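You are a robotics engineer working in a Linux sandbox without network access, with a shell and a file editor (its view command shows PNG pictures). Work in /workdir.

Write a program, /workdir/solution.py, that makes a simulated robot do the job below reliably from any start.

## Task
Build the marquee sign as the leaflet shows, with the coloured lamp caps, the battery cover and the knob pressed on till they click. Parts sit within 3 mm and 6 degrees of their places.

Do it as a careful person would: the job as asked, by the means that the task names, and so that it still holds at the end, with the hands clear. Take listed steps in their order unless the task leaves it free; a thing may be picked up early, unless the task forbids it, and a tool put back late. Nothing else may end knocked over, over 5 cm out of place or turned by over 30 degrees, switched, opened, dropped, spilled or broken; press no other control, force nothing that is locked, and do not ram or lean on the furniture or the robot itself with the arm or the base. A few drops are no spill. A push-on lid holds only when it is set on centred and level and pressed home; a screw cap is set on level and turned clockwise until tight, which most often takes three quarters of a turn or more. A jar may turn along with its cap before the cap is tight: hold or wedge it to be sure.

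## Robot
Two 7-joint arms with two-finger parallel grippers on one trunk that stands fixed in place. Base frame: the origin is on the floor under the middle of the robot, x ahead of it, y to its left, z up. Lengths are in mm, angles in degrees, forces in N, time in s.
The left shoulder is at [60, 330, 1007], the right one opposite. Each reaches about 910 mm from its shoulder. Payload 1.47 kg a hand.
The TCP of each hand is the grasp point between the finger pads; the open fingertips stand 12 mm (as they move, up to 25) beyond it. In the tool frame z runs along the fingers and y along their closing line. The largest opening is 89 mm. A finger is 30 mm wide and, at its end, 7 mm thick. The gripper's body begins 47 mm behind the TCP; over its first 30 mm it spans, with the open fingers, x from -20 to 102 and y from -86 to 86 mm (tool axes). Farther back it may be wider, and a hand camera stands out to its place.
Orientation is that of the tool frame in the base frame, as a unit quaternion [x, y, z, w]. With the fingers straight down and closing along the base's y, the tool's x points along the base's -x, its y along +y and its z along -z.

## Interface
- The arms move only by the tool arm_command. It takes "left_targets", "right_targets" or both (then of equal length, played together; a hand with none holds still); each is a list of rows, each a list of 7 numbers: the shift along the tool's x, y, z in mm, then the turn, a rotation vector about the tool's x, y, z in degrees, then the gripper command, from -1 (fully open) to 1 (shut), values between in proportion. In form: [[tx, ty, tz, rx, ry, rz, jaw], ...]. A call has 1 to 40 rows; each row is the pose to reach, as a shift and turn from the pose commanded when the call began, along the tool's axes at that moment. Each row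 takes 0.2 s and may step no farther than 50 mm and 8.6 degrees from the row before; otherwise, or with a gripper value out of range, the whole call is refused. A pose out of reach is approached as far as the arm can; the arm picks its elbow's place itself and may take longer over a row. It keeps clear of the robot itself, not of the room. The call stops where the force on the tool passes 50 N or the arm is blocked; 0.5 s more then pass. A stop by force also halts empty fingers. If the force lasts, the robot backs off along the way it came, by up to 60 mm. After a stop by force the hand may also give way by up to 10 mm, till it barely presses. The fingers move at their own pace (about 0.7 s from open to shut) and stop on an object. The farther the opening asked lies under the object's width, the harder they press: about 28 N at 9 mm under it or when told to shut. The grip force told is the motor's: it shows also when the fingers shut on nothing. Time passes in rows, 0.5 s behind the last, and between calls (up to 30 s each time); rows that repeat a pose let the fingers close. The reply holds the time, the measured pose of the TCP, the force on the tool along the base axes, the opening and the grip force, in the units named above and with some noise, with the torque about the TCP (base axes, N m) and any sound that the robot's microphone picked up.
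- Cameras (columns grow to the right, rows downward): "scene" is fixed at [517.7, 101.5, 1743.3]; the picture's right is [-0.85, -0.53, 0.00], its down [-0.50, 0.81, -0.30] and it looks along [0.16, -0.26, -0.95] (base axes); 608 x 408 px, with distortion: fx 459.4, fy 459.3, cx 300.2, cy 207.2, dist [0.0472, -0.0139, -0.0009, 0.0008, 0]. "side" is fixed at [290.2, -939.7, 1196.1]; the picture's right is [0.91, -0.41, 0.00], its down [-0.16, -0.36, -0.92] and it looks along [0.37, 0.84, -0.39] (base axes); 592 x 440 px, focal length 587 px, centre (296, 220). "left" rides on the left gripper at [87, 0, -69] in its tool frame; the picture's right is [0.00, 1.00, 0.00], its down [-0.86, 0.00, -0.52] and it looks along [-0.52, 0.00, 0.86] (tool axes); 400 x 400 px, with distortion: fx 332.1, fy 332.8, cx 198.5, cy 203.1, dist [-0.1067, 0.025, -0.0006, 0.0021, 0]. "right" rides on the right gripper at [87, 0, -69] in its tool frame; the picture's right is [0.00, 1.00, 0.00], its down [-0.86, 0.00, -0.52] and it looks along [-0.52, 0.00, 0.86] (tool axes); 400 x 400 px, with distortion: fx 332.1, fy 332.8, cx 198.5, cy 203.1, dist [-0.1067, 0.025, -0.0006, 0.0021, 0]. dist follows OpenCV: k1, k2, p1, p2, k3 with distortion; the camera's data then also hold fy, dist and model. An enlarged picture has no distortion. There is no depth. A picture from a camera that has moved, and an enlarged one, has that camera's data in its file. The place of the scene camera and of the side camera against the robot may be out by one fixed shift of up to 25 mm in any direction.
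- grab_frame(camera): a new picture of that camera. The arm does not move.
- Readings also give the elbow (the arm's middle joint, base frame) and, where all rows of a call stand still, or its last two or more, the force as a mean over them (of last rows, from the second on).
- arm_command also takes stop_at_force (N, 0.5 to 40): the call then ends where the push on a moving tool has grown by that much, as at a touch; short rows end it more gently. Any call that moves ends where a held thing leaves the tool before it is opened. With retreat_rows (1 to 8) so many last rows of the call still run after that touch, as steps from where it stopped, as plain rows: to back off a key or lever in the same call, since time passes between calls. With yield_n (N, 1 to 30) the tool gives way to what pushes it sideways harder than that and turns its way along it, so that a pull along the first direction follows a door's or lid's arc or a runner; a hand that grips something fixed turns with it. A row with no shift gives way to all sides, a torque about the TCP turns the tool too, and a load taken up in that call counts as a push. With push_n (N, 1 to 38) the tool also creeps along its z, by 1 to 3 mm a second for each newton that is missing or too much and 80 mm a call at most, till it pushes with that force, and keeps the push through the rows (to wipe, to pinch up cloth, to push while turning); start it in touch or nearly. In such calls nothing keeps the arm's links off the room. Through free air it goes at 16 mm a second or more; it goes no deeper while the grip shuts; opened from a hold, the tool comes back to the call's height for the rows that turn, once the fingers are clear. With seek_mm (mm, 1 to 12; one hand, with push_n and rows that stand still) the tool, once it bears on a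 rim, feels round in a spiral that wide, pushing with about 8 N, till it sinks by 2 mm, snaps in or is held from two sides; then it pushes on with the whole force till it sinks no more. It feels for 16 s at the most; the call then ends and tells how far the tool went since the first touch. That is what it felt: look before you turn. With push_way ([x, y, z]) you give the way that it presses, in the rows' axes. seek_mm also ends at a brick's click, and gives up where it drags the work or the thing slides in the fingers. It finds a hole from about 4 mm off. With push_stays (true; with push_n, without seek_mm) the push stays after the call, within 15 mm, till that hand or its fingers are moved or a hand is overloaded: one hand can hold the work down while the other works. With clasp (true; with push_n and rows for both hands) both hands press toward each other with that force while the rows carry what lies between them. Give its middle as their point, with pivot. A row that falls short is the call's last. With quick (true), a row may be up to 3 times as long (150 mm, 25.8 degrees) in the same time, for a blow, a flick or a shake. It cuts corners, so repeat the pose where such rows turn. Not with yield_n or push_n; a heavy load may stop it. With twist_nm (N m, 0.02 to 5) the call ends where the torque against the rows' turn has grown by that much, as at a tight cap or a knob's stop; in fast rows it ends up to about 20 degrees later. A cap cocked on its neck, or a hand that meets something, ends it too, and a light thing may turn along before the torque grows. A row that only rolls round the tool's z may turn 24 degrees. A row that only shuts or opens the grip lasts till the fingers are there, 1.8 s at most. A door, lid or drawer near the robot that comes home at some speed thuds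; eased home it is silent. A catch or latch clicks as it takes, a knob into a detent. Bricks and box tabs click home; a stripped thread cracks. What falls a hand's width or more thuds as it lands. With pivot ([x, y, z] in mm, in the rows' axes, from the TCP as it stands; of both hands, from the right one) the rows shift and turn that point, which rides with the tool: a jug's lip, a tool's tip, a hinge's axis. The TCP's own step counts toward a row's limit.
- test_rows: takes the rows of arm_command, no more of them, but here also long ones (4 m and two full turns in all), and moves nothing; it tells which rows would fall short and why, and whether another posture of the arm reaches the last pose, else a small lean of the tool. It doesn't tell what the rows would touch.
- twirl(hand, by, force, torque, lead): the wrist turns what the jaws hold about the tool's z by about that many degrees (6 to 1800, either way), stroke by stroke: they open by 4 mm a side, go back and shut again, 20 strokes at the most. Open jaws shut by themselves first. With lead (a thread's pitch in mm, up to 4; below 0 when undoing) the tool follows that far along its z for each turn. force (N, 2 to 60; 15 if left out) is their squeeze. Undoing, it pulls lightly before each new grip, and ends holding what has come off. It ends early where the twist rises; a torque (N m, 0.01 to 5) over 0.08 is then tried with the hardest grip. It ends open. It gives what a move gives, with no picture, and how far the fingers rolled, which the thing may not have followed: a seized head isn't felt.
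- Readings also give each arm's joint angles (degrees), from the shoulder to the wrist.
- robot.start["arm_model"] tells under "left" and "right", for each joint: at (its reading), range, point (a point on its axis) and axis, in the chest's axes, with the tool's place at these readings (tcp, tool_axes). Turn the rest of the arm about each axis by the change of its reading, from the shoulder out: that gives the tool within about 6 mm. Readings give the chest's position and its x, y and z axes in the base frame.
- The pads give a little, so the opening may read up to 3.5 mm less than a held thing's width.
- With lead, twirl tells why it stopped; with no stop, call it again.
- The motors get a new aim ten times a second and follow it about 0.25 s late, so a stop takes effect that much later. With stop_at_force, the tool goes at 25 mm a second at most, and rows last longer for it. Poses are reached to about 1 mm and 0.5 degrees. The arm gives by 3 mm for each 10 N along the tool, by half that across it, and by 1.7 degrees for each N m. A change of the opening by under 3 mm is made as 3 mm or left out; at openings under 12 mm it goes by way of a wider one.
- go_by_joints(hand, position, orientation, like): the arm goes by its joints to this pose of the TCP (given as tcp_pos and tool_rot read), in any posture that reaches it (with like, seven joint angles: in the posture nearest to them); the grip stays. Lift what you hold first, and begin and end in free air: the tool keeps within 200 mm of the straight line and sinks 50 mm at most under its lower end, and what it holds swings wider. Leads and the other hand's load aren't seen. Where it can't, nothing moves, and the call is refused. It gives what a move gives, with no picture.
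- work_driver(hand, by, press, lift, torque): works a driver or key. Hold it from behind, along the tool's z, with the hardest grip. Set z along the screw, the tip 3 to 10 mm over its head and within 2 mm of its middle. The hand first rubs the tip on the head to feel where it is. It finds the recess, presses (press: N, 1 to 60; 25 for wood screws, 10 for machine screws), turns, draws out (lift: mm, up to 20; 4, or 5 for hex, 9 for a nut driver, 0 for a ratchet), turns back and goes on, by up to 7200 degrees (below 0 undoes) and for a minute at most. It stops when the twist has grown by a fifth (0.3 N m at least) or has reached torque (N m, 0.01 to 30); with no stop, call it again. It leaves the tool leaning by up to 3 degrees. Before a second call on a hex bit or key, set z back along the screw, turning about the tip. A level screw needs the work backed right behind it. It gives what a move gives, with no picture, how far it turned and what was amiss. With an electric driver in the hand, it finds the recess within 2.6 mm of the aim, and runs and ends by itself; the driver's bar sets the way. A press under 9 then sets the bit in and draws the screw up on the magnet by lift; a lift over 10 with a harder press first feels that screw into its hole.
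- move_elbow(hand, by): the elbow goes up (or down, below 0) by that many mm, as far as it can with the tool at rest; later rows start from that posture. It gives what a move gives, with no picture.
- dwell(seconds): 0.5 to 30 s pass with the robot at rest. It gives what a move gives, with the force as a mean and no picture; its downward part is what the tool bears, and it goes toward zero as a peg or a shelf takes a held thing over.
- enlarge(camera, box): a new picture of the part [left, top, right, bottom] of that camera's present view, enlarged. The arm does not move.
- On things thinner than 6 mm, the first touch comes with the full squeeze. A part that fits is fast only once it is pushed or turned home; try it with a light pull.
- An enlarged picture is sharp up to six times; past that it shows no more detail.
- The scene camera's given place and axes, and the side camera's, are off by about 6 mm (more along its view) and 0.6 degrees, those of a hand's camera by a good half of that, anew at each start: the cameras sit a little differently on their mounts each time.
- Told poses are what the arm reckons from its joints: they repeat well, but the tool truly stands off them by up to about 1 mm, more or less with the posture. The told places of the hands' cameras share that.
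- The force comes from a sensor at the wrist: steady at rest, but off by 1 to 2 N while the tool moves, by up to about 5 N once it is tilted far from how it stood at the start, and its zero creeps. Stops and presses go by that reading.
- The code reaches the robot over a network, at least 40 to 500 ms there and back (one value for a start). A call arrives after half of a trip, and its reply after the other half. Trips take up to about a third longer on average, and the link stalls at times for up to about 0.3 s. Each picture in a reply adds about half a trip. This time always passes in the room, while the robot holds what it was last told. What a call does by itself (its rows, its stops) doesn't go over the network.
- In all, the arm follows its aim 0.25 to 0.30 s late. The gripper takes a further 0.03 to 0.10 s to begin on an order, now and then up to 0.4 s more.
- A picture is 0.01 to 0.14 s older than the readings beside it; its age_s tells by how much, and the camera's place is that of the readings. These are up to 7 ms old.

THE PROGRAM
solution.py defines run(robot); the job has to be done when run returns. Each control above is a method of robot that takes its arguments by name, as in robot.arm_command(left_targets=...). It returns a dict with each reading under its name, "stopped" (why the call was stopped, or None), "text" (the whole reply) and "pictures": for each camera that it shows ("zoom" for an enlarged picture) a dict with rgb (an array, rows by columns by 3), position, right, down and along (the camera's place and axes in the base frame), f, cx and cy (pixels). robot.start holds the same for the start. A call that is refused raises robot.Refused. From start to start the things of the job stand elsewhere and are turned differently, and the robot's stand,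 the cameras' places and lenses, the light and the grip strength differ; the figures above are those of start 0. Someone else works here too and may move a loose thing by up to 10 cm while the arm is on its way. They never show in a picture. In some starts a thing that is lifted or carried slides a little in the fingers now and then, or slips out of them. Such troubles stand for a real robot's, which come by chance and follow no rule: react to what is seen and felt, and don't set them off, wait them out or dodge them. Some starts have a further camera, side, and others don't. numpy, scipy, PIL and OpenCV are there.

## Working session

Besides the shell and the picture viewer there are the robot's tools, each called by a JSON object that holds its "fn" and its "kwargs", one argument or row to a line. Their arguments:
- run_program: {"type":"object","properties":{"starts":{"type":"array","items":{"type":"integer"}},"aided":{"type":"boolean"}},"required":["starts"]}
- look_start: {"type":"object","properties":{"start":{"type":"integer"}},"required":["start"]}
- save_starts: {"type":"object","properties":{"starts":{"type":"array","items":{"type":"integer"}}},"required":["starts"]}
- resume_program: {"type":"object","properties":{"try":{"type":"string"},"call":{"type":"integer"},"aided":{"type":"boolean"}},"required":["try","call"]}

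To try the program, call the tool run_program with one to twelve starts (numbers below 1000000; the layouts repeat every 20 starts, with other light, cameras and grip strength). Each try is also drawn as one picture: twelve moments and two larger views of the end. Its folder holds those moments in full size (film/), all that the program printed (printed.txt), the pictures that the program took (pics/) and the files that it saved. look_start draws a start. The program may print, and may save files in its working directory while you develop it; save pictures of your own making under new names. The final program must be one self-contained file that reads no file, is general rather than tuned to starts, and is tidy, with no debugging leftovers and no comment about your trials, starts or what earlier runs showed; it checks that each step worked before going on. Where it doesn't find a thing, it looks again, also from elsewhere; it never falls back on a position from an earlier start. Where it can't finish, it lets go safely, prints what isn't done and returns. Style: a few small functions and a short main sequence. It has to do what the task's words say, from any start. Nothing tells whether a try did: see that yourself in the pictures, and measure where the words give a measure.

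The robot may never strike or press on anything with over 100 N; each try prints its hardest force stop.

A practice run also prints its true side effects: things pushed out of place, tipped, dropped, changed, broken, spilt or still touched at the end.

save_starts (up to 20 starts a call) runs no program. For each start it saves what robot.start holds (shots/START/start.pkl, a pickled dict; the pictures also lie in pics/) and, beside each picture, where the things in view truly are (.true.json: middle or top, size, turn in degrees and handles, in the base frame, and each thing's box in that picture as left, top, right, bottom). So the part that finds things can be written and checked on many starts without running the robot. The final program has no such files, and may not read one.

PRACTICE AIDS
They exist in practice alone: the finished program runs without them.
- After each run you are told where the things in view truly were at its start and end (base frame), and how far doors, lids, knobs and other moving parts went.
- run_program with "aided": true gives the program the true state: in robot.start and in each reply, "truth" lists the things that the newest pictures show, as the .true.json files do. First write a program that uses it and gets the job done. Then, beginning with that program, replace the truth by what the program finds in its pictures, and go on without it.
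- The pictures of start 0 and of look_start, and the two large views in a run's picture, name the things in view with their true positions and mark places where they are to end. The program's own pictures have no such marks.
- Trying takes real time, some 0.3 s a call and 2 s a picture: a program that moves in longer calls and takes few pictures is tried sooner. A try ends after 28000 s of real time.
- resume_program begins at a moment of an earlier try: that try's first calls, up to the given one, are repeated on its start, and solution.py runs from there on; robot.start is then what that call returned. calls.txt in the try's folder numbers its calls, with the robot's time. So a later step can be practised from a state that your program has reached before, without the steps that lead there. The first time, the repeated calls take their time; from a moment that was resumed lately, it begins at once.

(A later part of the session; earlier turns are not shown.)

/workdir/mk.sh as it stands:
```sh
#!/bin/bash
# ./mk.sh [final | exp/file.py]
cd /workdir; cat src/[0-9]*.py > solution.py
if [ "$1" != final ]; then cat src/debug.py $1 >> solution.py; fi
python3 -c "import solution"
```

```bash
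cd /workdir && ./mk.sh final && cat solution.py | head -700
```

```text
"""Builds the BAR marquee sign: letters, lamp caps, battery, battery cover and knob.

Everything is found with the hand cameras, by fitting the known outlines of the parts to the
pictures. The hands lean outward, which adds reach and points their cameras straight down.
Lengths are in mm, angles in degrees, forces in N.
"""
from dataclasses import dataclass
from itertools import combinations, product

import cv2
import numpy as np
from scipy.ndimage import gaussian_filter1d, maximum_filter, minimum_filter1d
from scipy.optimize import least_squares
from scipy.spatial import cKDTree
from scipy.spatial.transform import Rotation

UP = np.array([0.0, 0.0, 1.0])


class Trouble(Exception):
    """A step did not work."""


# ---------------------------------------------------------------- geometry

class Pose:
    """A place and orientation; calling it maps points out of its own frame."""

    def __init__(self, p=(0, 0, 0), R=np.eye(3)):
        self.p, self.R = np.array(p, float), R

    def __call__(self, points):
        return np.asarray(points) @ self.R.T + self.p

    def __mul__(self, other):
        return Pose(self(other.p), self.R @ other.R)

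    def __add__(self, shift):
        return Pose(self.p + shift, self.R)

    def inv(self):
        return Pose(-self.p @ self.R, self.R.T)

    def moved(self, step):
        """This pose after a shift and a turn, given as six numbers in its own axes."""
        return self * Pose(step[:3], Rotation.from_rotvec(step[3:6], degrees=True).as_matrix())

    def step_to(self, other):
        turn = Rotation.from_matrix(self.R.T @ other.R).as_rotvec(degrees=True)
        return np.r_[(other.p - self.p) @ self.R, turn]

    def at_height(self, z):
        return self + (z - self.p[2]) * UP


def turned(p, yaw=0, pitch=0, roll=0):
    return Pose(p, Rotation.from_euler("ZYX", [yaw, pitch, roll], degrees=True).as_matrix())


def bearing(vector):
    return np.degrees(np.arctan2(vector[1], vector[0]))


def towards(angle):
    return np.array([np.cos(np.radians(angle)), np.sin(np.radians(angle)), 0.0])


def wrap(angle, period=360):
    return (angle + period / 2) % period - period / 2


def unit(vectors):
    return vectors / np.linalg.norm(vectors, axis=-1, keepdims=True)


def apart(a, b):
    """The distance in plan view."""
    return np.linalg.norm(np.subtract(a, b)[..., :2], axis=-1)


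def tilt(pose):
    return np.degrees(np.arccos(np.clip(pose.R[2, 2], -1, 1)))


def crossing(lines):
    """The point nearest to the lines, each given by two points."""
    across = [np.eye(3) - np.outer(unit(b - a), unit(b - a)) for a, b in lines]
    return np.linalg.solve(sum(across), sum(m @ a for m, (a, _) in zip(across, lines)))


def arc(x, y, radius, first, last, count=24):
    return [(x, y) + radius * towards(a)[:2] for a in np.linspace(first, last, count)]


def ring(radius):
    return radius * np.array([towards(a) for a in range(0, 360, 15)])


def disc(radius):
    return ring(radius)[:, :2]


def oblong(width, length):
    return np.array([(-1, -1), (1, -1), (1, 1), (-1, 1)]) * (width / 2, length / 2)


class Shape:
    """An upright solid: outlines with the material to their left, and a profile of (outward offset, height)."""

    def __init__(self, outlines, profile, colour, spacing=3):
        self.outlines, self.colour = [np.array(outline, float) for outline in outlines], colour
        corners = np.vstack(self.outlines)
        sides = np.vstack([np.roll(outline, -1, 0) for outline in self.outlines]) - corners
        counts = np.ceil(np.linalg.norm(sides, axis=1) / spacing).astype(int)
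        points = np.vstack([corner + np.outer((np.arange(n) + 0.5) / n, side)
                            for corner, side, n in zip(corners, sides, counts)])
        self.tangents = np.repeat(unit(np.c_[sides, 0 * counts]), counts, 0)
        self.outward = np.cross(self.tangents, UP)
        self.skin = np.stack([np.c_[points, np.full(len(points), z)] + offset * self.outward for offset, z in profile])
        self.height, self.radius = profile[-1][1], np.linalg.norm(corners, axis=1).max()
        self.middle = (profile[0][1] + self.height) / 2 * UP
        self.points = self.skin.reshape(-1, 3)
        self.top = np.vstack([self.skin[-1] - k * min(4, self.radius / 9) * self.outward for k in (1, 2, 3)])

    def shows(self, eye):
        return True

    def rim(self, eye):
        """Points on the silhouette for that eye, and the silhouette's outward normals."""
        rays = self.skin - eye
        outermost = np.argmax((rays * self.outward).sum(2) / abs(rays[..., 2]), 0)
        rim = self.skin[outermost, np.arange(len(outermost))]
        return rim, unit(np.cross(self.tangents, eye - rim))

    def inside(self):
        """Points at which its colour shows."""
        return self.top


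class Lump(Shape):
    """A convex solid, which may be seen from any side."""

    def showing(self, eye):
        return self.points

    def rim(self, eye):
        points = self.showing(eye)
        rays = Rotation.align_vectors([UP], [self.middle - eye])[0].apply(points - eye)
        flat = rays[:, :2] / rays[:, 2:]
        hull = cv2.convexHull(flat.astype(np.float32) * 1000, returnPoints=False)[:, 0]
        hull = np.r_[hull, hull[0]]
        way = np.r_[0, np.cumsum(np.linalg.norm(np.diff(flat[hull], axis=0), axis=1))]
        share, side = np.modf(np.interp((np.arange(48) + 0.5) / 48 * way[-1], way, np.arange(len(way))))
        first, second = points[hull[side.astype(int)]], points[hull[side.astype(int) + 1]]
        rim = first + share[:, None] * (second - first)
        return rim, unit(np.cross(second - first, rim - eye))

    def inside(self):
        return self.middle + ring(6.5)


class Face(Lump):
    """The face that a solid turns to the eye, if that is across one of the given axes."""

    def __init__(self, outlines, profile, colour, axes):
        super().__init__(outlines, profile, colour)
        self.axes = axes

    def shows(self, eye):
        return "xyz"[np.argmax(abs(eye - self.middle))] in self.axes

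    def showing(self, eye):
        way = eye - self.middle
        nearness = self.points @ (np.sign(way) * (abs(way) == abs(way).max()))
        return self.points[nearness > nearness.max() - 2.5]


class Hole(Shape):
    """The mouth of a hole in a part's foot."""

    def shows(self, eye):
        return unit(eye)[2] < -0.2


# ---------------------------------------------------------------- the kit

# Per colour: what makes it stand out from mat and board, given r, g, b freed of shading and the
# brightness v; and its range of hue.
COLOURS = {
    "red": (lambda r, g, b, v: r - 1.1 * g, (-20, 16)),
    "orange": (lambda r, g, b, v: 0.8 * r - b, (16, 38)),
    "banded": (lambda r, g, b, v: abs(b - r + 22), (16, 38)),
    "brass": (lambda r, g, b, v: 0.86 * g - b, (28, 56)),
    "yellow": (lambda r, g, b, v: 0.86 * g - b, (34, 66)),
    "green": (lambda r, g, b, v: 1.1 * g - 0.7 * r - 0.4 * b, (95, 170)),
    "blue": (lambda r, g, b, v: b - 0.86 * g, (200, 250)),
    "black": (lambda r, g, b, v: b - r, None),
    "white": (lambda r, g, b, v: np.minimum(b, r + 12) * (v + 20) / 300, None),
    "dark": (lambda r, g, b, v: -v, None),
}

ORIGIN = np.zeros(3)
BOARD = Shape([oblong(422.6, 174.6)], [(0, -20), (0, -1.5), (-1.5, 0)], "dark", 7)
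POSTS = {"B": [(-185.4, 53.1), (-185.4, 0), (-123.8, 27.9), (-185.4, -53.1), (-119.8, -27.9)],
         "A": [(-48.2, 50), (-48.2, -24.1), (-83.5, -53.1), (-12.9, -53.1)],
         "R": [(24.8, 53.1), (88.3, 27.8), (24.8, -53.1), (87.9, -53.1)]}
HOLDER_AT, SHAFT_AT = np.array([163, 32, 0]), np.array([163, -50, 0])

POST_PROFILE = [(0, 0), (0, 15.4), (-2, 22.8), (-3.5, 25)]
POST = Shape([disc(6.35)], POST_PROFILE, "white")
POST_TIP = Shape([disc(6.35)], POST_PROFILE[1:], "white")
SHAFT = Shape([disc(9.1)], [(0, 2.5), (-6, 2.6), (-6.5, 14)], "white")
CLIP = np.array([(16.8, 12), (16.8, 27.9), (-16.8, 27.9), (-16.8, 12),
                 (-13.8, 12), (-13.8, 24.9), (13.8, 24.9), (13.8, 12)])
HOLDER = Shape([CLIP, -CLIP], [(0, 0), (0, 10)], "black", 4)

LETTERS = {
    "B": [[(-45.4, 67.6), (-45.4, -67.6)] + arc(4.8, -27.7, 39.9, -90, 48) + arc(0.8, 27.7, 39.9, -38, 90),
          [(-21.1, 12.1), (-21.1, 43.3)] + arc(0.8, 27.7, 15.6, 90, -90, 12),
          [(-21.1, -43.3), (-21.1, -12.1)] + arc(4.8, -27.7, 15.6, 90, -90, 12)],
    "A": [[(-51.7, -67.6), (-27.2, -67.6), (-18.7, -36.3), (18.7, -36.3), (27.2, -67.6), (51.7, -67.6),
           (15.9, 67.6), (-15.9, 67.6)], [(-11.8, -11.8), (0, 33), (11.8, -11.8)]],
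    "R": [[(-48.1, 67.6), (-48.1, -67.6), (-23.9, -67.6), (-23.9, -12.1), (-7.9, -12.1), (22, -67.6),
           (48.6, -67.6), (17.5, -8.7)] + arc(0, 27.7, 39.9, -62, 90),
          [(-23.9, 12.1), (-23.9, 43.3)] + arc(0, 27.7, 15.6, 90, -90, 12)],
}
DOME = [(0, 0)] + [(11.7 * (np.cos(a) - 1), 13 + 11 * np.sin(a)) for a in np.radians(range(0, 90, 14))]


@dataclass(eq=False)
class Kind:
    shape: Shape
    marks: list
    width: float         # between the fingers
    entry: float         # how far above its seat it first meets the board's fittings
    symmetry: int        # the turn after which it fits its seat again
    clicks: bool = False
    grips: tuple = ()    # of a letter: (x, y, height, heading) of the strokes that leave room for the fingers
    pad: tuple = (0, 0)  # where to press on its top

    @property
    def model(self):
        return [(shape, ORIGIN) for shape in [self.shape, *self.marks]]

    @property
    def small(self):
        return isinstance(self.shape, Lump)


@dataclass(eq=False)
class Part:
    name: str
    kind: Kind
    seat: np.ndarray     # its foot when home, in the frame of the board's top
    home: bool = False


def letter(name, x, pad, *grips):
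    shape = Shape(LETTERS[name], [(0, 0), (0, 16)], "red", 4.6)
    return Part("letter " + name, Kind(shape, [], 24.3, 25, 360, grips=grips, pad=pad), np.array([x, 0, 0]))


def push_on(outline, profile, colour, faces, hole, entry, symmetry=10):
    marks = [Face([outline], profile, colour, faces), Hole([hole], [(0, 0)], "dark", 4)]
    return Kind(Lump([outline], profile, colour), marks, np.ptp(outline[:, 0]), entry, symmetry, clicks=True)


def caps(colour, name):
    kind = push_on(disc(11.8), DOME, colour, "", disc(4.8), 8.5)
    return [Part(f"{colour} cap {k}", kind, np.array([x, y, 16.5])) for k, (x, y) in enumerate(POSTS[name], 1)]


def leaflet():
    """The parts in the order of the leaflet's steps."""
    battery = Kind(Lump([oblong(26.4, 48)], [(-1.4, 0), (0, 1.7), (0, 15.5), (-1.4, 17.2)], "banded"),
                   [Face([oblong(25.6, 15.4)], [(0, 0), (0, 17.2)], "orange", "xz")], 26.4, 10, 180)
    cover = push_on(oblong(41.4, 63.6), [(0, 0), (0, 23.8), (-1.7, 25.5)], "white", "xyz", oblong(36, 58), 18, 180)
    knob = push_on(disc(14), [(0, 0), (0, 16.4), (-2, 18.4)], "brass", "z", disc(3.4), 10)
    return [letter("R", 60.7, (-5, 0), (-36, -30, 3.5, 90), (-36, 27.7, 5.5, 90), (22, -40, 3.5, 118),
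                   (-8, 55.4, 5.5, 0)),
            letter("A", -48.2, (-21, -4), (35.8, -54, 3.5, 104.8), (-35.8, -54, 3.5, 75.2)),
            letter("B", -152.2, (0, 0), (-33.3, -27.7, 5.5, 90), (-33.3, 27.7, 5.5, 90), (-5, -55.4, 5.5, 0)),
            *caps("yellow", "B"), *caps("green", "A"), *caps("blue", "R"),
            Part("battery pack", battery, HOLDER_AT),
            Part("battery cover", cover, HOLDER_AT),
            Part("knob", knob, SHAFT_AT + 4 * UP)]


# ---------------------------------------------------------------- seeing

# How far a fit may change x, y, z and the turns about them.
CREEP = np.array([0.5, 0.5, 0, 0, 0, 0.03])
FLAT = np.array([10, 10, 0, 0, 0, 5.0])
LEVEL = np.array([10, 10, 10, 0, 0, 5.0])
FREE = np.array([10, 10, 10, 10, 10, 10.0])


class View:
    """A picture without distortion, with its camera's pose. Hidden pixels hold NaN."""

    def __init__(self, picture, pose):
        self.pose, self.f = pose, picture["f"]
        self.centre = np.array([picture["cx"], picture["cy"]]) - 0.5
        self.rgb = np.array(picture["rgb"], np.float32)
        if "dist" in picture:
            ideal = np.array([[self.f, 0, self.centre[0]], [0, self.f, self.centre[1]], [0, 0, 1]])
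            lens = ideal + np.diag([0, picture["fy"] - self.f, 0])
            self.rgb = cv2.undistort(self.rgb, lens, np.array(picture["dist"]), None, ideal)

    def pixels(self, points):
        local = self.pose.inv()(points)
        return (self.centre + self.f * local[..., :2] / np.maximum(local[..., 2:], 10)).astype(np.float32)

    def on_level(self, pixels, z):
        rays = np.c_[(pixels - self.centre) / self.f, np.ones(len(pixels))] @ self.pose.R.T
        return self.pose.p + rays * (z - self.pose.p[2]) / rays[:, 2:]

    def colours(self, grid):
        return cv2.remap(self.rgb, self.pixels(grid), None, cv2.INTER_LINEAR, borderValue=(np.nan,) * 3)

    def grain(self, point):
        """The size of a pixel at that point."""
        return max(self.pose.inv()(point)[2], 80) / self.f

    def hide(self, points):
        mask = np.zeros(self.rgb.shape[:2], np.uint8)
        cv2.fillConvexPoly(mask, cv2.convexHull(np.round(self.pixels(points)).astype(np.int32)), 1)
        self.rgb[cv2.dilate(mask, np.ones((5, 5))) > 0] = np.nan


def tone(rgb, colour):
    """How strongly the colour shows in each pixel."""
    brightness = rgb.mean(2)
    return COLOURS[colour][0](*(100 * rgb.transpose(2, 0, 1) / (brightness + 20)), brightness)


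def trace(view, shape, pose, reach):
    """Seeks the edge across the visible silhouette; gives rows of point, normal and offset (NaN: no edge)."""
    eye = pose.inv()(view.pose.p)
    if not shape.shows(eye):
        return np.zeros((0, 7))
    rim, normals = shape.rim(eye)
    rim, normals, pitch = pose(rim), normals @ pose.R.T, view.grain(pose(shape.middle)) / 2
    across = np.arange(-int(reach / pitch) - 4, int(reach / pitch) + 5) * pitch
    rgb = view.colours(rim[:, None] + across[:, None] * normals[:, None])
    fall, change = (-gaussian_filter1d(values, 1.5, axis=1, order=1, mode="nearest", truncate=2.5)
                    for values in (tone(rgb, shape.colour), rgb))
    visible = np.isfinite(fall[:, abs(across) < 2.5 * pitch]).all(1)
    edge = np.nan_to_num(np.sqrt(np.maximum(fall, 0) * np.linalg.norm(change, axis=2)))
    best = across[edge.argmax(1)]
    weight = np.maximum(edge - 0.6 * edge.max(1)[:, None], 1e-9) * (abs(across - best[:, None]) < 4.5 * pitch)
    offsets = np.where((edge.max(1) > 1.5) & (abs(best) <= reach + pitch), weight @ across / weight.sum(1), np.nan)
    return np.c_[rim, normals, offsets][visible]


def solve(slopes, offsets, scatter):
    """Least squares that pay little heed to outliers and keep each unknown to about 1."""
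    x, weights = None, np.ones(len(offsets))
    for scale in np.geomspace(4, 1, 8) * scatter:
        x = np.linalg.solve(slopes.T * weights @ slopes + 0.5 * np.eye(slopes.shape[1]), slopes.T * weights @ offsets)
        weights = 1 / (1 + ((offsets - slopes @ x) / scale) ** 2) ** 2
< truncated lines 362-395 >
...rned outline, less the mean just around it."""
    half = int(shape.radius / cell) + 5
    inside = np.zeros((2 * half + 1,) * 2, np.float32)
    turn = turned(ORIGIN, yaw).R[:2, :2]
    cv2.fillPoly(inside, [np.round(outline @ turn.T / cell + half).astype(np.int32) for outline in shape.outlines], 1)
    around = cv2.dilate(inside, np.ones((7, 7))) - inside
    return inside / inside.sum() - around / around.sum()


def has_colour(view, shape, pose):
    """Tells whether the shape's colour shows there, and more so than around it."""
    inner, outer = (view.colours(pose(points)[None])
                    for points in (shape.inside(), shape.middle + ring(shape.radius + 8)))
    if max(np.isnan(inner).mean(), np.isnan(outer).mean() / 2) > 0.4:
        return False
    rgb = np.nanmedian(inner, 1, keepdims=True)
    hue, saturation, _ = cv2.cvtColor(rgb, cv2.COLOR_RGB2HSV)[0, 0]
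    hues = COLOURS[shape.colour][1]
    return (tone(rgb, shape.colour).item() > np.nanpercentile(tone(outer, shape.colour), 70) + 7
            and (saturation > 0.33 and (hue - hues[0]) % 360 < hues[1] - hues[0] if hues else saturation < 0.25))


def spot(view, kind, level):
    """Rough poses, upright on that level, of what looks like things of this kind."""
    cell, shape = 1.5, kind.shape
    frame = view.on_level((oblong(1, 1) + 0.5) * view.rgb.shape[1::-1], level + shape.middle[2])
    grid = np.stack(np.meshgrid(*map(np.arange, frame.min(0), frame.max(0) + 1, [cell] * 3)), 3)[:, :, 0]
    image = tone(view.colours(grid), shape.colour)
    image = np.fmax(image, np.nanpercentile(image, 70)).astype(np.float32)
    yaws = range(0, kind.symmetry, 5)
    scores = np.array([cv2.filter2D(image, -1, stencil(shape, yaw, cell)) for yaw in yaws])
    window = (9, int(shape.radius) | 1, int(shape.radius) | 1)
    poses = [turned(grid[row, column], yaws[k]).at_height(level) for k, row, column in peaks(scores - 7, window, 25)]
    return [pose for pose in poses if has_colour(view, shape, pose)]


def postures(shape, pose):
    """The upright pose, and the ways in which the shape may have tumbled there."""
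    angles = (45, 90, 135) if isinstance(shape, Lump) else (12,)
    turns = [ORIGIN] + [angle * towards(way) for angle, way in product(angles, range(0, 360, 45))]
    turns += [180 * towards(90)] * isinstance(shape, Lump)
    return [pose.moved(np.r_[shape.middle, turn]) * Pose(-shape.middle) for turn in turns]


def locate(views, kind, near):
    """Fits a thing of that kind near the point, whichever way up, to views from two sides."""
    middle, guesses = kind.shape.middle, []
    for level in near[2] + np.array([0] if kind.small else [0, 15, 30]):
        for pair in product(*(spot(view, kind, level)[:3] for view in views)):
            point = crossing([(view.pose.p, pose(middle)) for view, pose in zip(views, pair)])
            if apart(point, near) < kind.shape.radius + 20 and -10 < point[2] - near[2] < 80:
                guesses.append(Pose(point - middle, pair[0].R))
    if not guesses:
        return Fit(Pose(near), 0, 0)
    fits = {guess: fit(views, kind.model, guess, FREE, reach=8) for guess in guesses}
    guess = max(fits, key=lambda guess: fits[guess].evidence)
    starts = postures(kind.shape, guess if kind.small else fits[guess].pose)
    return max((fit(views, kind.model, pose, FREE) for pose in starts),
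               key=lambda found: found.evidence + 6 * (tilt(found.pose) < 8))


def match_pegs(view, pegs):
    """The pose that best lays the pattern of pegs on the picture's bright spots, at any distance."""
    bright = np.nan_to_num(view.rgb[..., 1:].max(2), nan=np.nanmedian(view.rgb))
    contrast = cv2.GaussianBlur(bright, (0, 0), 3) / (cv2.medianBlur(bright.astype(np.uint8), 41) + 20.0)
    spots = peaks(contrast - 1.1, 15, 40)[:, ::-1]
    if len(spots) < 6:
        return None
    level = view.pose.p[2] - 350
    flat = view.on_level(spots, level)[:, :2]
    tree, seen, pattern = cKDTree(flat), flat @ (1, 1j), pegs[:, :2] @ (1, 1j)
    layouts = np.vstack([(seen[:, None, None] + (seen - seen[:, None])[..., None] * (pattern - a) / (b - a))
                         .reshape(-1, len(pegs)) for a, b in combinations(pattern, 2) if 100 < abs(b - a) < 160])
    factors = (layouts[:, 1] - layouts[:, 0]) / (pattern[1] - pattern[0])
    gaps, nearest = tree.query(np.stack([layouts.real, layouts.imag], 2))
    closeness = np.maximum(1 - (gaps / (9 * abs(factors[:, None]) + 1e-9)) ** 2, 0)
    best = np.argmax(closeness.sum(1) * (abs(factors) > 0.55) * (abs(factors) < 2.2))
    hit = closeness[best] > 0
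    if hit.sum() < 5:
        return None
    start = [*flat[nearest[best]].mean(0), level, np.angle(factors[best], deg=True)]
    rays = view.on_level(spots[nearest[best, hit]], view.pose.p[2] - 1) - view.pose.p
    x = least_squares(lambda v: np.cross(turned(v[:3], v[3])(pegs[hit]) - view.pose.p, rays).ravel(), start,
                      loss="soft_l1").x
    return turned(x[:3], x[3])


# ---------------------------------------------------------------- moving

LEAN = 31     # at this lean a hand's camera looks straight down
TIP = 24.7    # how far the fingertips stand beyond the TCP, unless they are wide open
OPEN = 89


def leaning(point, heading, lean=LEAN):
    """The tool pose that leans toward the heading, with the low side of the fingertips at the point."""
    return turned(point, heading, -lean, 180) * Pose((13 * np.clip(lean / 20, -1, 1), 0, -TIP))


def heading_of(tool):
    return bearing(tool.R[:, 1]) + 90


def lean_of(tool):
    return np.degrees(np.arcsin(tool.R[2, 0]))


def hand_room(tool, opening, obstacles):
    """The least distance from the hand to those of the points that stand higher than its fingertips."""
    lowest = tool([(-15, 0, TIP), (15, 0, TIP)])[:, 2].min()
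    x, y, z = tool.inv()(obstacles[obstacles[:, 2] > lowest]).T
    half = np.interp(TIP - z, [17, 18, 40, 56, 72], [6.2, 12, 14, 26, 45]) / 2
    fingers = np.max([abs(x) - 15, abs(abs(y) - opening / 2 - half) - half, z - TIP], 0)
    body = np.max([abs(x - 41) - 61 + np.clip(z + 77, -30, 0), abs(y) - 86, z + 47], 0)
    return np.minimum(fingers, body).min(initial=50)


class Arm:
    def __init__(self, robot, hand):
        self.robot, self.hand = robot, hand
        self.shoulder = np.add(robot.start["chest position"], robot.start["arm_model"][hand]["point"][0])
        self.opening, self.clicks = OPEN, 0
        self.place_error, self.mount_error = np.zeros(3), np.zeros(6)  # of the told poses of hand and camera
        self.offsets = []  # how far held parts were seen from where they were meant to be
        self.read(robot.start)
        self.aim = self.pose
        self.camera = self.view(robot.start["pictures"][hand])
        self.camera.pose = self.pose.inv() * self.camera.pose

    def read(self, reply):
        position, turn, force, self.width = (reply[f"{self.hand}_{name}"]
                                             for name in ("tcp_pos", "tool_rot", "contact_force", "grip_width"))
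        self.pose = Pose(position, Rotation.from_quat(turn).as_matrix()) + self.place_error
        self.force = np.array(force)
        self.clicks += any(sound in str(reply.get("heard")) for sound in ("snap", "click"))
        return reply["stopped"]

    def correct(self, shift):
        """From now on, takes the whole arm to stand that far from where it is told to."""
        self.place_error, self.shoulder = self.place_error + shift, self.shoulder + shift
        self.pose, self.aim = self.pose + shift, self.aim + shift

    def spare_reach(self, tool):
        shoulder = tool.inv()(self.shoulder)
        return 640 - np.hypot(np.hypot(*shoulder[:2]) - 76, shoulder[2] + 247)

    def heading_to(self, point):
        return bearing(point - self.shoulder)

    def play(self, path, **options):
        """Runs through the poses, one a row, and keeps track of the commanded pose. Tells why it stopped."""
        for first in range(0, len(path), 40):
            stretch = path[first:first + 40]
            rows = [np.r_[self.aim.step_to(pose), 1 - 2 * self.opening / OPEN].tolist() for pose in stretch]
            stopped = self.read(self.robot.arm_command(**{self.hand + "_targets": rows}, **options))
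            self.aim = self.pose if stopped else stretch[-1]
            if stopped:
                return stopped
        return None

    def path(self, targets, stride):
        """Straight lines through the targets, in steps."""
        path = []
        for start, end in zip([self.aim, *targets], targets):
            step = start.step_to(end)
            count = 1 + int(max(np.linalg.norm(step[:3]) / stride, np.linalg.norm(step[3:]) / 7))
            path += [start.moved(step * k / count) for k in range(1, count + 1)]
        return path

    def go(self, *targets, stride=25):
        """Moves through free air."""
        stopped = self.play(self.path(targets, stride) + [targets[-1]])
        if stopped:
            raise Trouble(stopped)
        error = self.aim.step_to(self.pose)
        self.aim = self.aim.moved(error * (1 if np.linalg.norm(error) > 2.5 else 0.45))

    def settle(self, target, within=0.5):
        """Moves to a pose and repeats that till the coarse steps of the joints land close to it."""
        for _ in range(5):
            self.go(target, stride=15)
            if np.linalg.norm((self.pose.p - target.p) * (1, 1, 0.3)) < within:
                break
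        if np.linalg.norm(self.pose.step_to(target)) > 4:
            raise Trouble("the arm does not get there")

    def lower(self, z, stride=2):
        """Goes straight down to that height unless it touches something; tells whether it did."""
        target = self.aim.at_height(z)
        touched = self.play(self.path([target], stride), stop_at_force=2 + stride / 2)
        if touched:
            self.aim = target.at_height(self.pose.p[2])
        return bool(touched)

    def rise(self, z):
        if self.aim.p[2] < z - 2:
            self.go(self.aim.at_height(z), stride=20)

    def travel(self, target, z):
        """Goes to the target, or over it, by a way that keeps the TCP above z."""
        self.rise(z)
        self.go(target.at_height(max(z, target.p[2])), stride=35)

    def grip(self, opening):
        if opening != self.opening:
            self.opening = opening
            self.play([self.aim] * 2)

    def park(self):
        """Takes the rest posture: to the side, elbow up, camera outward."""
        rest = leaning(self.shoulder + (440, 110 * np.sign(self.shoulder[1]), -20), 0)
        self.read(self.robot.go_by_joints(hand=self.hand, position=rest.p.tolist(), like=[0, 0, 0, 130, 0, 15, 0],
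                                          orientation=Rotation.from_matrix(rest.R).as_quat().tolist()))
        self.aim = self.pose

    def vantage(self, point, distance, heading):
        """The pose from which the camera looks down on the point."""
        tool = leaning(point, heading)
        return tool + (point - (tool * self.camera.pose)((0, 0, distance)))

    def view(self, picture):
        axes = Rotation.from_matrix(np.c_[picture["right"], picture["down"], picture["along"]]).as_matrix()
        return View(picture, Pose(picture["position"], axes).moved(self.mount_error) + self.place_error)

    def look(self, detail=None):
        """A view from the hand's camera; enlarged around the detail's points, if they are given."""
        if detail is None:
            view = self.view(self.robot.grab_frame(camera=self.hand)["pictures"][self.hand])
        else:
            size = np.array(self.camera.rgb.shape[1::-1])
            pixels = self.camera.pixels(self.pose.inv()(detail)).clip(10, size - 10).astype(int)
            box = np.r_[pixels.min(0) - 10, pixels.max(0) + 10].tolist()
            view = self.view(self.robot.enlarge(camera=self.hand, box=box)["pictures"]["zoom"])
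        self.pose = view.pose * self.camera.pose.moved(self.mount_error).inv()
        return view

    def hide_fingers(self, view):
        tip = np.interp(self.width, [0, 45, 60, OPEN], [25.5, 24.5, 22.5, 13])
        for side in (1, -1):
            for sections in ([(tip, 7), (tip - 19, 12), (tip - 40, 14)], [(tip - 40, 14), (tip - 60, 30)]):
                view.hide(self.pose([(x, side * (self.width / 2 + y), z)
                                     for z, thickness in sections for x, y in product((-15, 15), (0, thickness))]))
        return view

    def rub(self, radius):
        """From a touch, bears down lightly and goes once around; wider across the arm, where it is softer."""
        centre, axes = self.aim + -3.5 * UP, turned(ORIGIN, heading_of(self.aim))
        self.play([centre] + [centre + axes(radius * towards(a) * (1, 1.5, 0)) for a in range(0, 400, 36)] + [centre])
        self.play([centre.at_height(self.pose.p[2])])

    def press(self, force):
        """From a touch, pushes straight down ever harder, up to that force or till a click is heard, and lets up."""
        start, rest, clicks = self.aim, self.force, self.clicks
        way = -UP - 0.2 * towards(heading_of(start))  # under load the leaning hand gives forward
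        for _ in range(14):
            push = self.force - rest
            if self.clicks > clicks or push[2] > force or self.pose.p[2] < start.p[2] - 14:
                break
            relief = np.clip(0.3 * push, -1.5, 1.5) * (1, 1, 0)
            if self.play(self.path([self.aim + way * np.clip(force - push[2], 2, 6.6) + relief], 3)):
                break
        self.play(self.path([start + 3 * UP], 15))


# ---------------------------------------------------------------- finding

@dataclass(eq=False)
class Thing:
    """A loose part, where it was last seen; while it is held, its pose is in the tool frame."""
    kind: Kind
    pose: Pose
    agreement: float = 1

    def overlaps(self, other):
        size = min(self.kind.shape.radius, other.kind.shape.radius)
        return self.kind.small == other.kind.small and apart(self.pose.p, other.pose.p) < size + 3


class Bench:
    """The two arms, and what is known of the board and the parts."""

    def __init__(self, robot):
        self.arms = [Arm(robot, "right"), Arm(robot, "left")]
        self.parts = leaflet()
        self.board, self.held = None, None
        self.loose = []
        self.clearings = []  # places on the table from which parts were taken
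        self.misses = []     # tool pose and opening of each grip that has failed

    @property
    def table(self):
        return self.board(BOARD.points[0])[2]

    @property
    def clear(self):
        """The height of the TCP at which the hand, and what it holds, passes over everything."""
        return self.board.p[2] + 85 if self.board else self.arm.shoulder[2] - 110

    def use(self, arm):
        if arm is not self.arm:
            self.arm.rise(self.clear + 50)
            self.arm.park()
            self.arm = arm
        return arm
```

```bash
cd /workdir && cat src/4_find.py src/5_plan.py
```

```text
# ---------------------------------------------------------------- finding

@dataclass(eq=False)
class Thing:
    """A loose part, where it was last seen; while it is held, its pose is in the tool frame."""
    kind: Kind
    pose: Pose
    agreement: float = 1

    def overlaps(self, other):
        size = min(self.kind.shape.radius, other.kind.shape.radius)
        return self.kind.small == other.kind.small and apart(self.pose.p, other.pose.p) < size + 3


class Bench:
    """The two arms, and what is known of the board and the parts."""

    def __init__(self, robot):
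        self.arms = [Arm(robot, "right"), Arm(robot, "left")]
        self.parts = leaflet()
        self.board, self.held = None, None
        self.loose = []
        self.clearings = []  # places on the table from which parts were taken
        self.misses = []     # tool pose and opening of each grip that has failed

    @property
    def table(self):
        return self.board(BOARD.points[0])[2]

    @property
    def clear(self):
        """The height of the TCP at which the hand, and what it holds, passes over everything."""
        return self.board.p[2] + 85 if self.board else self.arm.shoulder[2] - 110

    def use(self, arm):
        if arm is not self.arm:
            self.arm.rise(self.clear + 50)
            self.arm.park()
            self.arm = arm
        return arm

    def reach(self, point, distance):
        """Changes arms if the one in use cannot bring its camera near that far over the point."""
        return self.use(max(self.arms, key=lambda arm: min(0, arm.spare_reach(
            arm.vantage(point, distance, arm.heading_to(point)))) + 25 * (arm is self.arm)))

    def look_at(self, point, distance, turn=0, detail=None):
        """A view straight down on the point, as nearly as the arm reaches."""
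        arm = self.arm
        tool = arm.vantage(point, distance, arm.heading_to(point) + turn)
        while arm.spare_reach(tool) < 0:
            tool = tool + -5 * towards(arm.heading_to(tool.p))
        arm.rise(self.clear)
        if not self.held:
            arm.opening = OPEN
        arm.travel(tool, self.clear)
        return arm.hide_fingers(arm.look(detail))

    def fittings(self):
        """What shows of the pegs and fittings on the board by now, as a model."""
        home = [part for part in self.parts if part.home]
        bare = [(POST_TIP if any(part.name == "letter " + name for part in home) else POST, np.array([x, y, 0]))
                for name in POSTS for x, y in POSTS[name]] + [(SHAFT, SHAFT_AT), (HOLDER, HOLDER_AT)]
        shapes = bare + [(part.kind.shape, part.seat) for part in home if part.kind.small]
        return list({tuple(at[:2]): (shape, at) for shape, at in shapes}.values())  # the last at each place

    def obstacles(self):
        """Points on everything that stands on the table."""
        fixed = self.fittings() + [(part.kind.shape, part.seat) for part in self.parts if part.home]
        things = [(shape, self.board * Pose(at)) for shape, at in [(BOARD, ORIGIN), *fixed]]
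        things += [(thing.kind.shape, thing.pose) for thing in self.loose if thing.agreement > 0.55]
        return np.vstack([pose(points) for shape, pose in things for points in (shape.points, shape.top)])

    def kinds_left(self):
        return list(dict.fromkeys(part.kind for part in self.parts if not part.home))

    def hide_fitted(self, view):
        """Blanks the fitted parts that could be taken for those sought next."""
        for part in self.parts:
            if part.home and part.kind.small == self.kinds_left()[0].small:
                view.hide(self.board(part.seat + part.kind.shape.points))
        return view


def find_board(bench):
    """Scans the table from high up till the pattern of the board's pegs is seen."""
    model = bench.fittings()
    pegs = np.array([at + shape.middle for shape, at in model if at[0] < SHAFT_AT[0]])
    for x, y in product((660, 780, 520), (-150, 100, -400, 350)):
        point = np.array([x, y, bench.arm.shoulder[2] - 250])
        if not bench.held:
            bench.reach(point, 300)
        view = bench.look_at(point, 390)
        guess = match_pegs(view, pegs)
        found = guess and fit([view], model, guess, LEVEL)
        if found and found.agreement > 0.55:
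            bench.board = found.pose.at_height((bench.board or found.pose).p[2])
            return
    raise Trouble("the back board is not to be seen")


def feel(bench, point, depth):
    """Lowers the shut fingertips onto the point, at most that depth past it; tells how far above it they touch."""
    tools = {arm: leaning(point + UP + 1.7 * towards(arm.heading_to(point)), arm.heading_to(point))
             for arm in bench.arms}
    arm = bench.use(max(tools, key=lambda arm: min(arm.spare_reach(tools[arm]), 0) + 3 * (arm is bench.arm)))
    tool = tools[arm]
    above = tool + (depth + 4) * UP
    if apart(arm.pose.p, tool.p) > 90:
        arm.travel(tool, bench.clear - 10)
    arm.rise(above.p[2])
    arm.grip(0)
    arm.settle(above, 0.8)
    if not arm.lower(tool.p[2] - depth - 4):
        raise Trouble("the fingers feel nothing there")
    return arm.pose.p[2] - tool.p[2]


def calibrate(bench, arm):
    """Gauges the arm and its camera against the board: by a touch, and by several views of the pegs."""
    bench.use(arm)
    bare = min([(-152, -10, 0), (50, -5, 0)], key=lambda point: apart(bench.board(point), arm.shoulder))
    arm.correct(-feel(bench, bench.board(bare), 10) * UP)
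    target = bare + 15 * UP
    sightings = []
    for distance, turn in ((320, 0), (190, -40), (180, 0), (190, 40)):
        view = bench.look_at(bench.board(target), distance, turn)
        rough = fit([view], bench.fittings(), bench.board, reach=12)
        found = fit([view], bench.fittings(), rough.pose, LEVEL)
        if found.agreement < 0.6:
            raise Trouble("the back board is not where it was")
        sightings.append((view.pose, view.pose.inv()(found.pose(target))))

    def misfits(x):
        seen = np.array([camera.moved(x[:6])(point) for camera, point in sightings])
        return np.r_[(seen - bench.board(target) - (*x[6:], 0)).ravel(), x[:3] / 8, x[3:6]]

    result = least_squares(misfits, np.zeros(8))
    if abs(result.fun).max() > 2.5:
        raise Trouble("the views of the pegs disagree")
    arm.mount_error += result.x[:6]
    arm.correct(-np.r_[result.x[6:], 0])


def survey(bench, point):
    """Looks down on the table around the point, and notes the loose parts there."""
    bench.reach(point, 300)
    view = bench.hide_fitted(bench.look_at(point, 360))
    things = [thing for thing in bench.loose
              if np.isnan(view.colours(thing.pose(thing.kind.shape.points)[None])).mean() > 0.1]
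    for kind in bench.kinds_left():
        for rough in spot(view, kind, bench.table):
            found = fit([view], kind.model, rough) if kind.small else fit([view], kind.model, rough, FREE, reach=9)
            if (kind.small or found.agreement > 0.5) and min(apart(rough.p, arm.shoulder) for arm in bench.arms) < 880:
                things.append(Thing(kind, found.pose if found.agreement > 0.5 else rough, found.agreement))
    bench.loose = []
    for thing in sorted(things, key=lambda thing: -thing.agreement - 0.15 * (thing.kind is bench.kinds_left()[0])):
        if not any(thing.overlaps(other) for other in bench.loose):
            bench.loose.append(thing)


def outlooks(bench):
    """Points from above which the whole table around the board is seen; the first three cover the near side."""
    places = [(250, -100), (0, -160), (-270, -100), (430, -160), (-430, -160), (350, 50), (0, 40), (-350, 50)]
    return list(bench.board([(x, y, -20) for x, y in places]))


def righted(bench, views, kind, pose):
    """The pose made exactly upright, if the thing stands nearly so on the table or on the board."""
    middle = kind.shape.middle
    if tilt(pose) > 90 and kind.small and not kind.clicks:  # the battery pack is the same either way up
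        pose = pose * turned(2 * middle, pitch=180)
    for level in (bench.table, bench.board.p[2]):
        if tilt(pose) < (16 if kind.small else 6) and abs(pose(middle)[2] - middle[2] - level) < 4.5:
            return fit(views, kind.model, turned(pose(middle), bearing(pose.R[:, 0])).at_height(level)).pose
    return pose


def inspect(bench, thing):
    """Looks at the thing from two sides, which tells how it lies; tells whether it is what it seemed."""
    kind, point = thing.kind, Pose(thing.pose(thing.kind.shape.middle)).at_height(bench.table).p
    across = 65 * towards(bench.reach(point, 215).heading_to(point) + 90)
    detail = point + (kind.shape.radius + 20) * np.vstack([np.eye(3), -np.eye(3)[:2]]) + 12 * UP
    views = [bench.hide_fitted(bench.look_at(eye, 215, detail=detail if kind.small else None))
             for eye in sorted([point - across, point + across], key=lambda eye: apart(eye, bench.arm.pose.p))]
    fits = {other: locate(views, other, point) for other in bench.kinds_left() if other.small == kind.small}
    best = fits[kind]
    thing.pose = righted(bench, views, kind, best.pose)
    return best.agreement > 0.5 and all(best.agreement >= other.agreement for other in fits.values()
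                                        if apart(other.pose.p, best.pose.p) < kind.shape.radius)


def find(bench, part):
    """A loose thing of the part's kind. Where none is known, it searches the table, beginning nearby."""
    seat, hand = bench.board(part.seat), bench.arm.pose.p
    places = sorted(outlooks(bench), key=lambda point: apart(point, hand))
    while True:
        known = [thing for thing in bench.loose if thing.kind is part.kind]
        for thing in sorted(known, key=lambda thing: apart(thing.pose.p, seat) + 3000 * max(0.88 - thing.agreement, 0)):
            bench.loose.remove(thing)
            if inspect(bench, thing):
                return thing
        if not places:
            raise Trouble("it is not to be seen")
        survey(bench, places.pop(0))


# ---------------------------------------------------------------- planning

LEANS = (LEAN, 42, 15, 0, -15, 60)


def choose(options, check, least=-2000):
    """The best of the (merit, option) pairs, after the slow check has added its own merit, which is at most 0."""
    best = least, None
    for merit, option in sorted(options, key=lambda pair: -pair[0]):
        if merit > best[0]:
            best = max(best, (merit + check(option), option), key=lambda pair: pair[0])
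    return best


def comfort(bench, arm, tool):
    """The merit of a tool pose for the arm."""
    twist = abs(wrap(heading_of(tool) - arm.heading_to(tool.p)))
    reach = min(arm.spare_reach(tool), arm.spare_reach(tool.at_height(bench.clear)))
    return 20 * min(reach, 0) - twist ** 2 / 100 - abs(lean_of(tool) - LEAN) if twist < 100 and reach > -4 else -np.inf


def roominess(tool, opening, obstacles):
    room = hand_room(tool, opening, obstacles)
    return 10 * min(room - 4, 0) + 100 * min(room, 0)


def breadth(kind, held):
    """The width between the fingers of a thing that has this pose in the tool frame."""
    return np.ptp(held(kind.shape.points)[:, 1]) if kind.small else kind.width


def grips(bench, thing, lean):
    """The (merit, tool pose) pairs with that lean in which the thing can be gripped where it lies."""
    kind, pose = thing.kind, thing.pose
    if not kind.small:
        return [(back / 5 - 3 * k - 15 * extra,
                 pose * leaning(point + extra * UP - back * towards(heading + turn), heading + turn, lean))
                for (k, (*point, heading)), turn, back, extra
                in product(enumerate(kind.grips), (0, 180), (5, 0), (0, 3))]
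    points = pose(kind.shape.points)
    widths = np.array([np.ptp(points @ towards(heading + 90)) for heading in range(360)])
    narrowest = np.nonzero(widths == minimum_filter1d(widths, 61, mode="wrap"))[0]
    foot = Pose(pose(kind.shape.middle)).at_height(max(points[:, 2].min(), bench.table)).p
    return [(-15 * extra, leaning(foot + (2.7 + extra) * UP, heading, lean))
            for heading, extra in product(narrowest if np.ptp(widths) > 2 else range(0, 360, 10), (0, 3, 6))]


def seatings(bench, arm, part, held):
    """The (merit, tool pose) pairs that put the part, held like this, on its seat."""
    turns = range(0, 360, part.kind.symmetry) if abs(breadth(part.kind, held) - part.kind.width) < 5 else []
    return [(0, bench.board * turned(part.seat, turn) * held.inv()) for turn in turns]


def restings(bench, arm, part, held):
    """The (merit, tool pose) pairs that lay the part on a free place: best upright, or else with its top outward."""
    kind, obstacles, options = part.kind, bench.obstacles()[::5], []
    places = sorted(bench.clearings, key=lambda place: abs(apart(place, arm.shoulder) - 580)
                    - 20 * min(apart(obstacles, place).min() - kind.shape.radius, 30))
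    for place, turn, lean in product(places[:2], (0, -45, 45, -90, 90), LEANS):
        tool = leaning(place + 2 * UP, arm.heading_to(place) + turn, lean)
        pose = tool * held
        lift = max(place[2] - pose(kind.shape.points)[:, 2].min(), 0)
        axis, period = (2, 360) if tilt(pose) > 35 else (1, kind.symmetry)
        askew = abs(wrap(bearing(pose.R[:, axis]) - arm.heading_to(place), period))
        options.append((-4 * max(tilt(pose) - 15 * kind.small, 0) - 1.3 * askew,
                        tool + (*(place - pose(kind.shape.middle))[:2], lift)))
    return options


def best_end(bench, arm, part, held, ends):
    """The best of the (merit, tool pose) pairs that `ends` gives."""
    obstacles, opening = bench.obstacles(), breadth(part.kind, held) + 6
    return choose([(merit + comfort(bench, arm, tool), tool) for merit, tool in ends(bench, arm, part, held)],
                  lambda tool: roominess(tool, opening, obstacles))


def plan(bench, part, thing, ends, leans, least):
    """The arm, tool pose and opening of the grip that brings the thing best to one of the ends, if there is one."""
    obstacles = np.vstack([bench.obstacles(), thing.pose(thing.kind.shape.points)])

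    def check(option):
        arm, tool, opening = option
        misses = sum(np.linalg.norm(tool.step_to(pose)) < 15 and abs(opening - gap) < 2 for pose, gap in bench.misses)
        merit = roominess(tool, opening, obstacles) - 80 * misses
        return merit + best_end(bench, arm, part, tool.inv() * thing.pose, ends)[0] if merit > -500 else -np.inf

    options = []
    for lean, arm in product(leans, bench.arms):
        for merit, tool in grips(bench, thing, lean):
            merit += comfort(bench, arm, tool) - 20 * (arm is not bench.arm)
            width = breadth(thing.kind, tool.inv() * thing.pose)
            options += [(merit, (arm, tool, width + 9)), (merit - 50, (arm, tool, width + 4.5))]
    return choose(options, check, least)[1]
```

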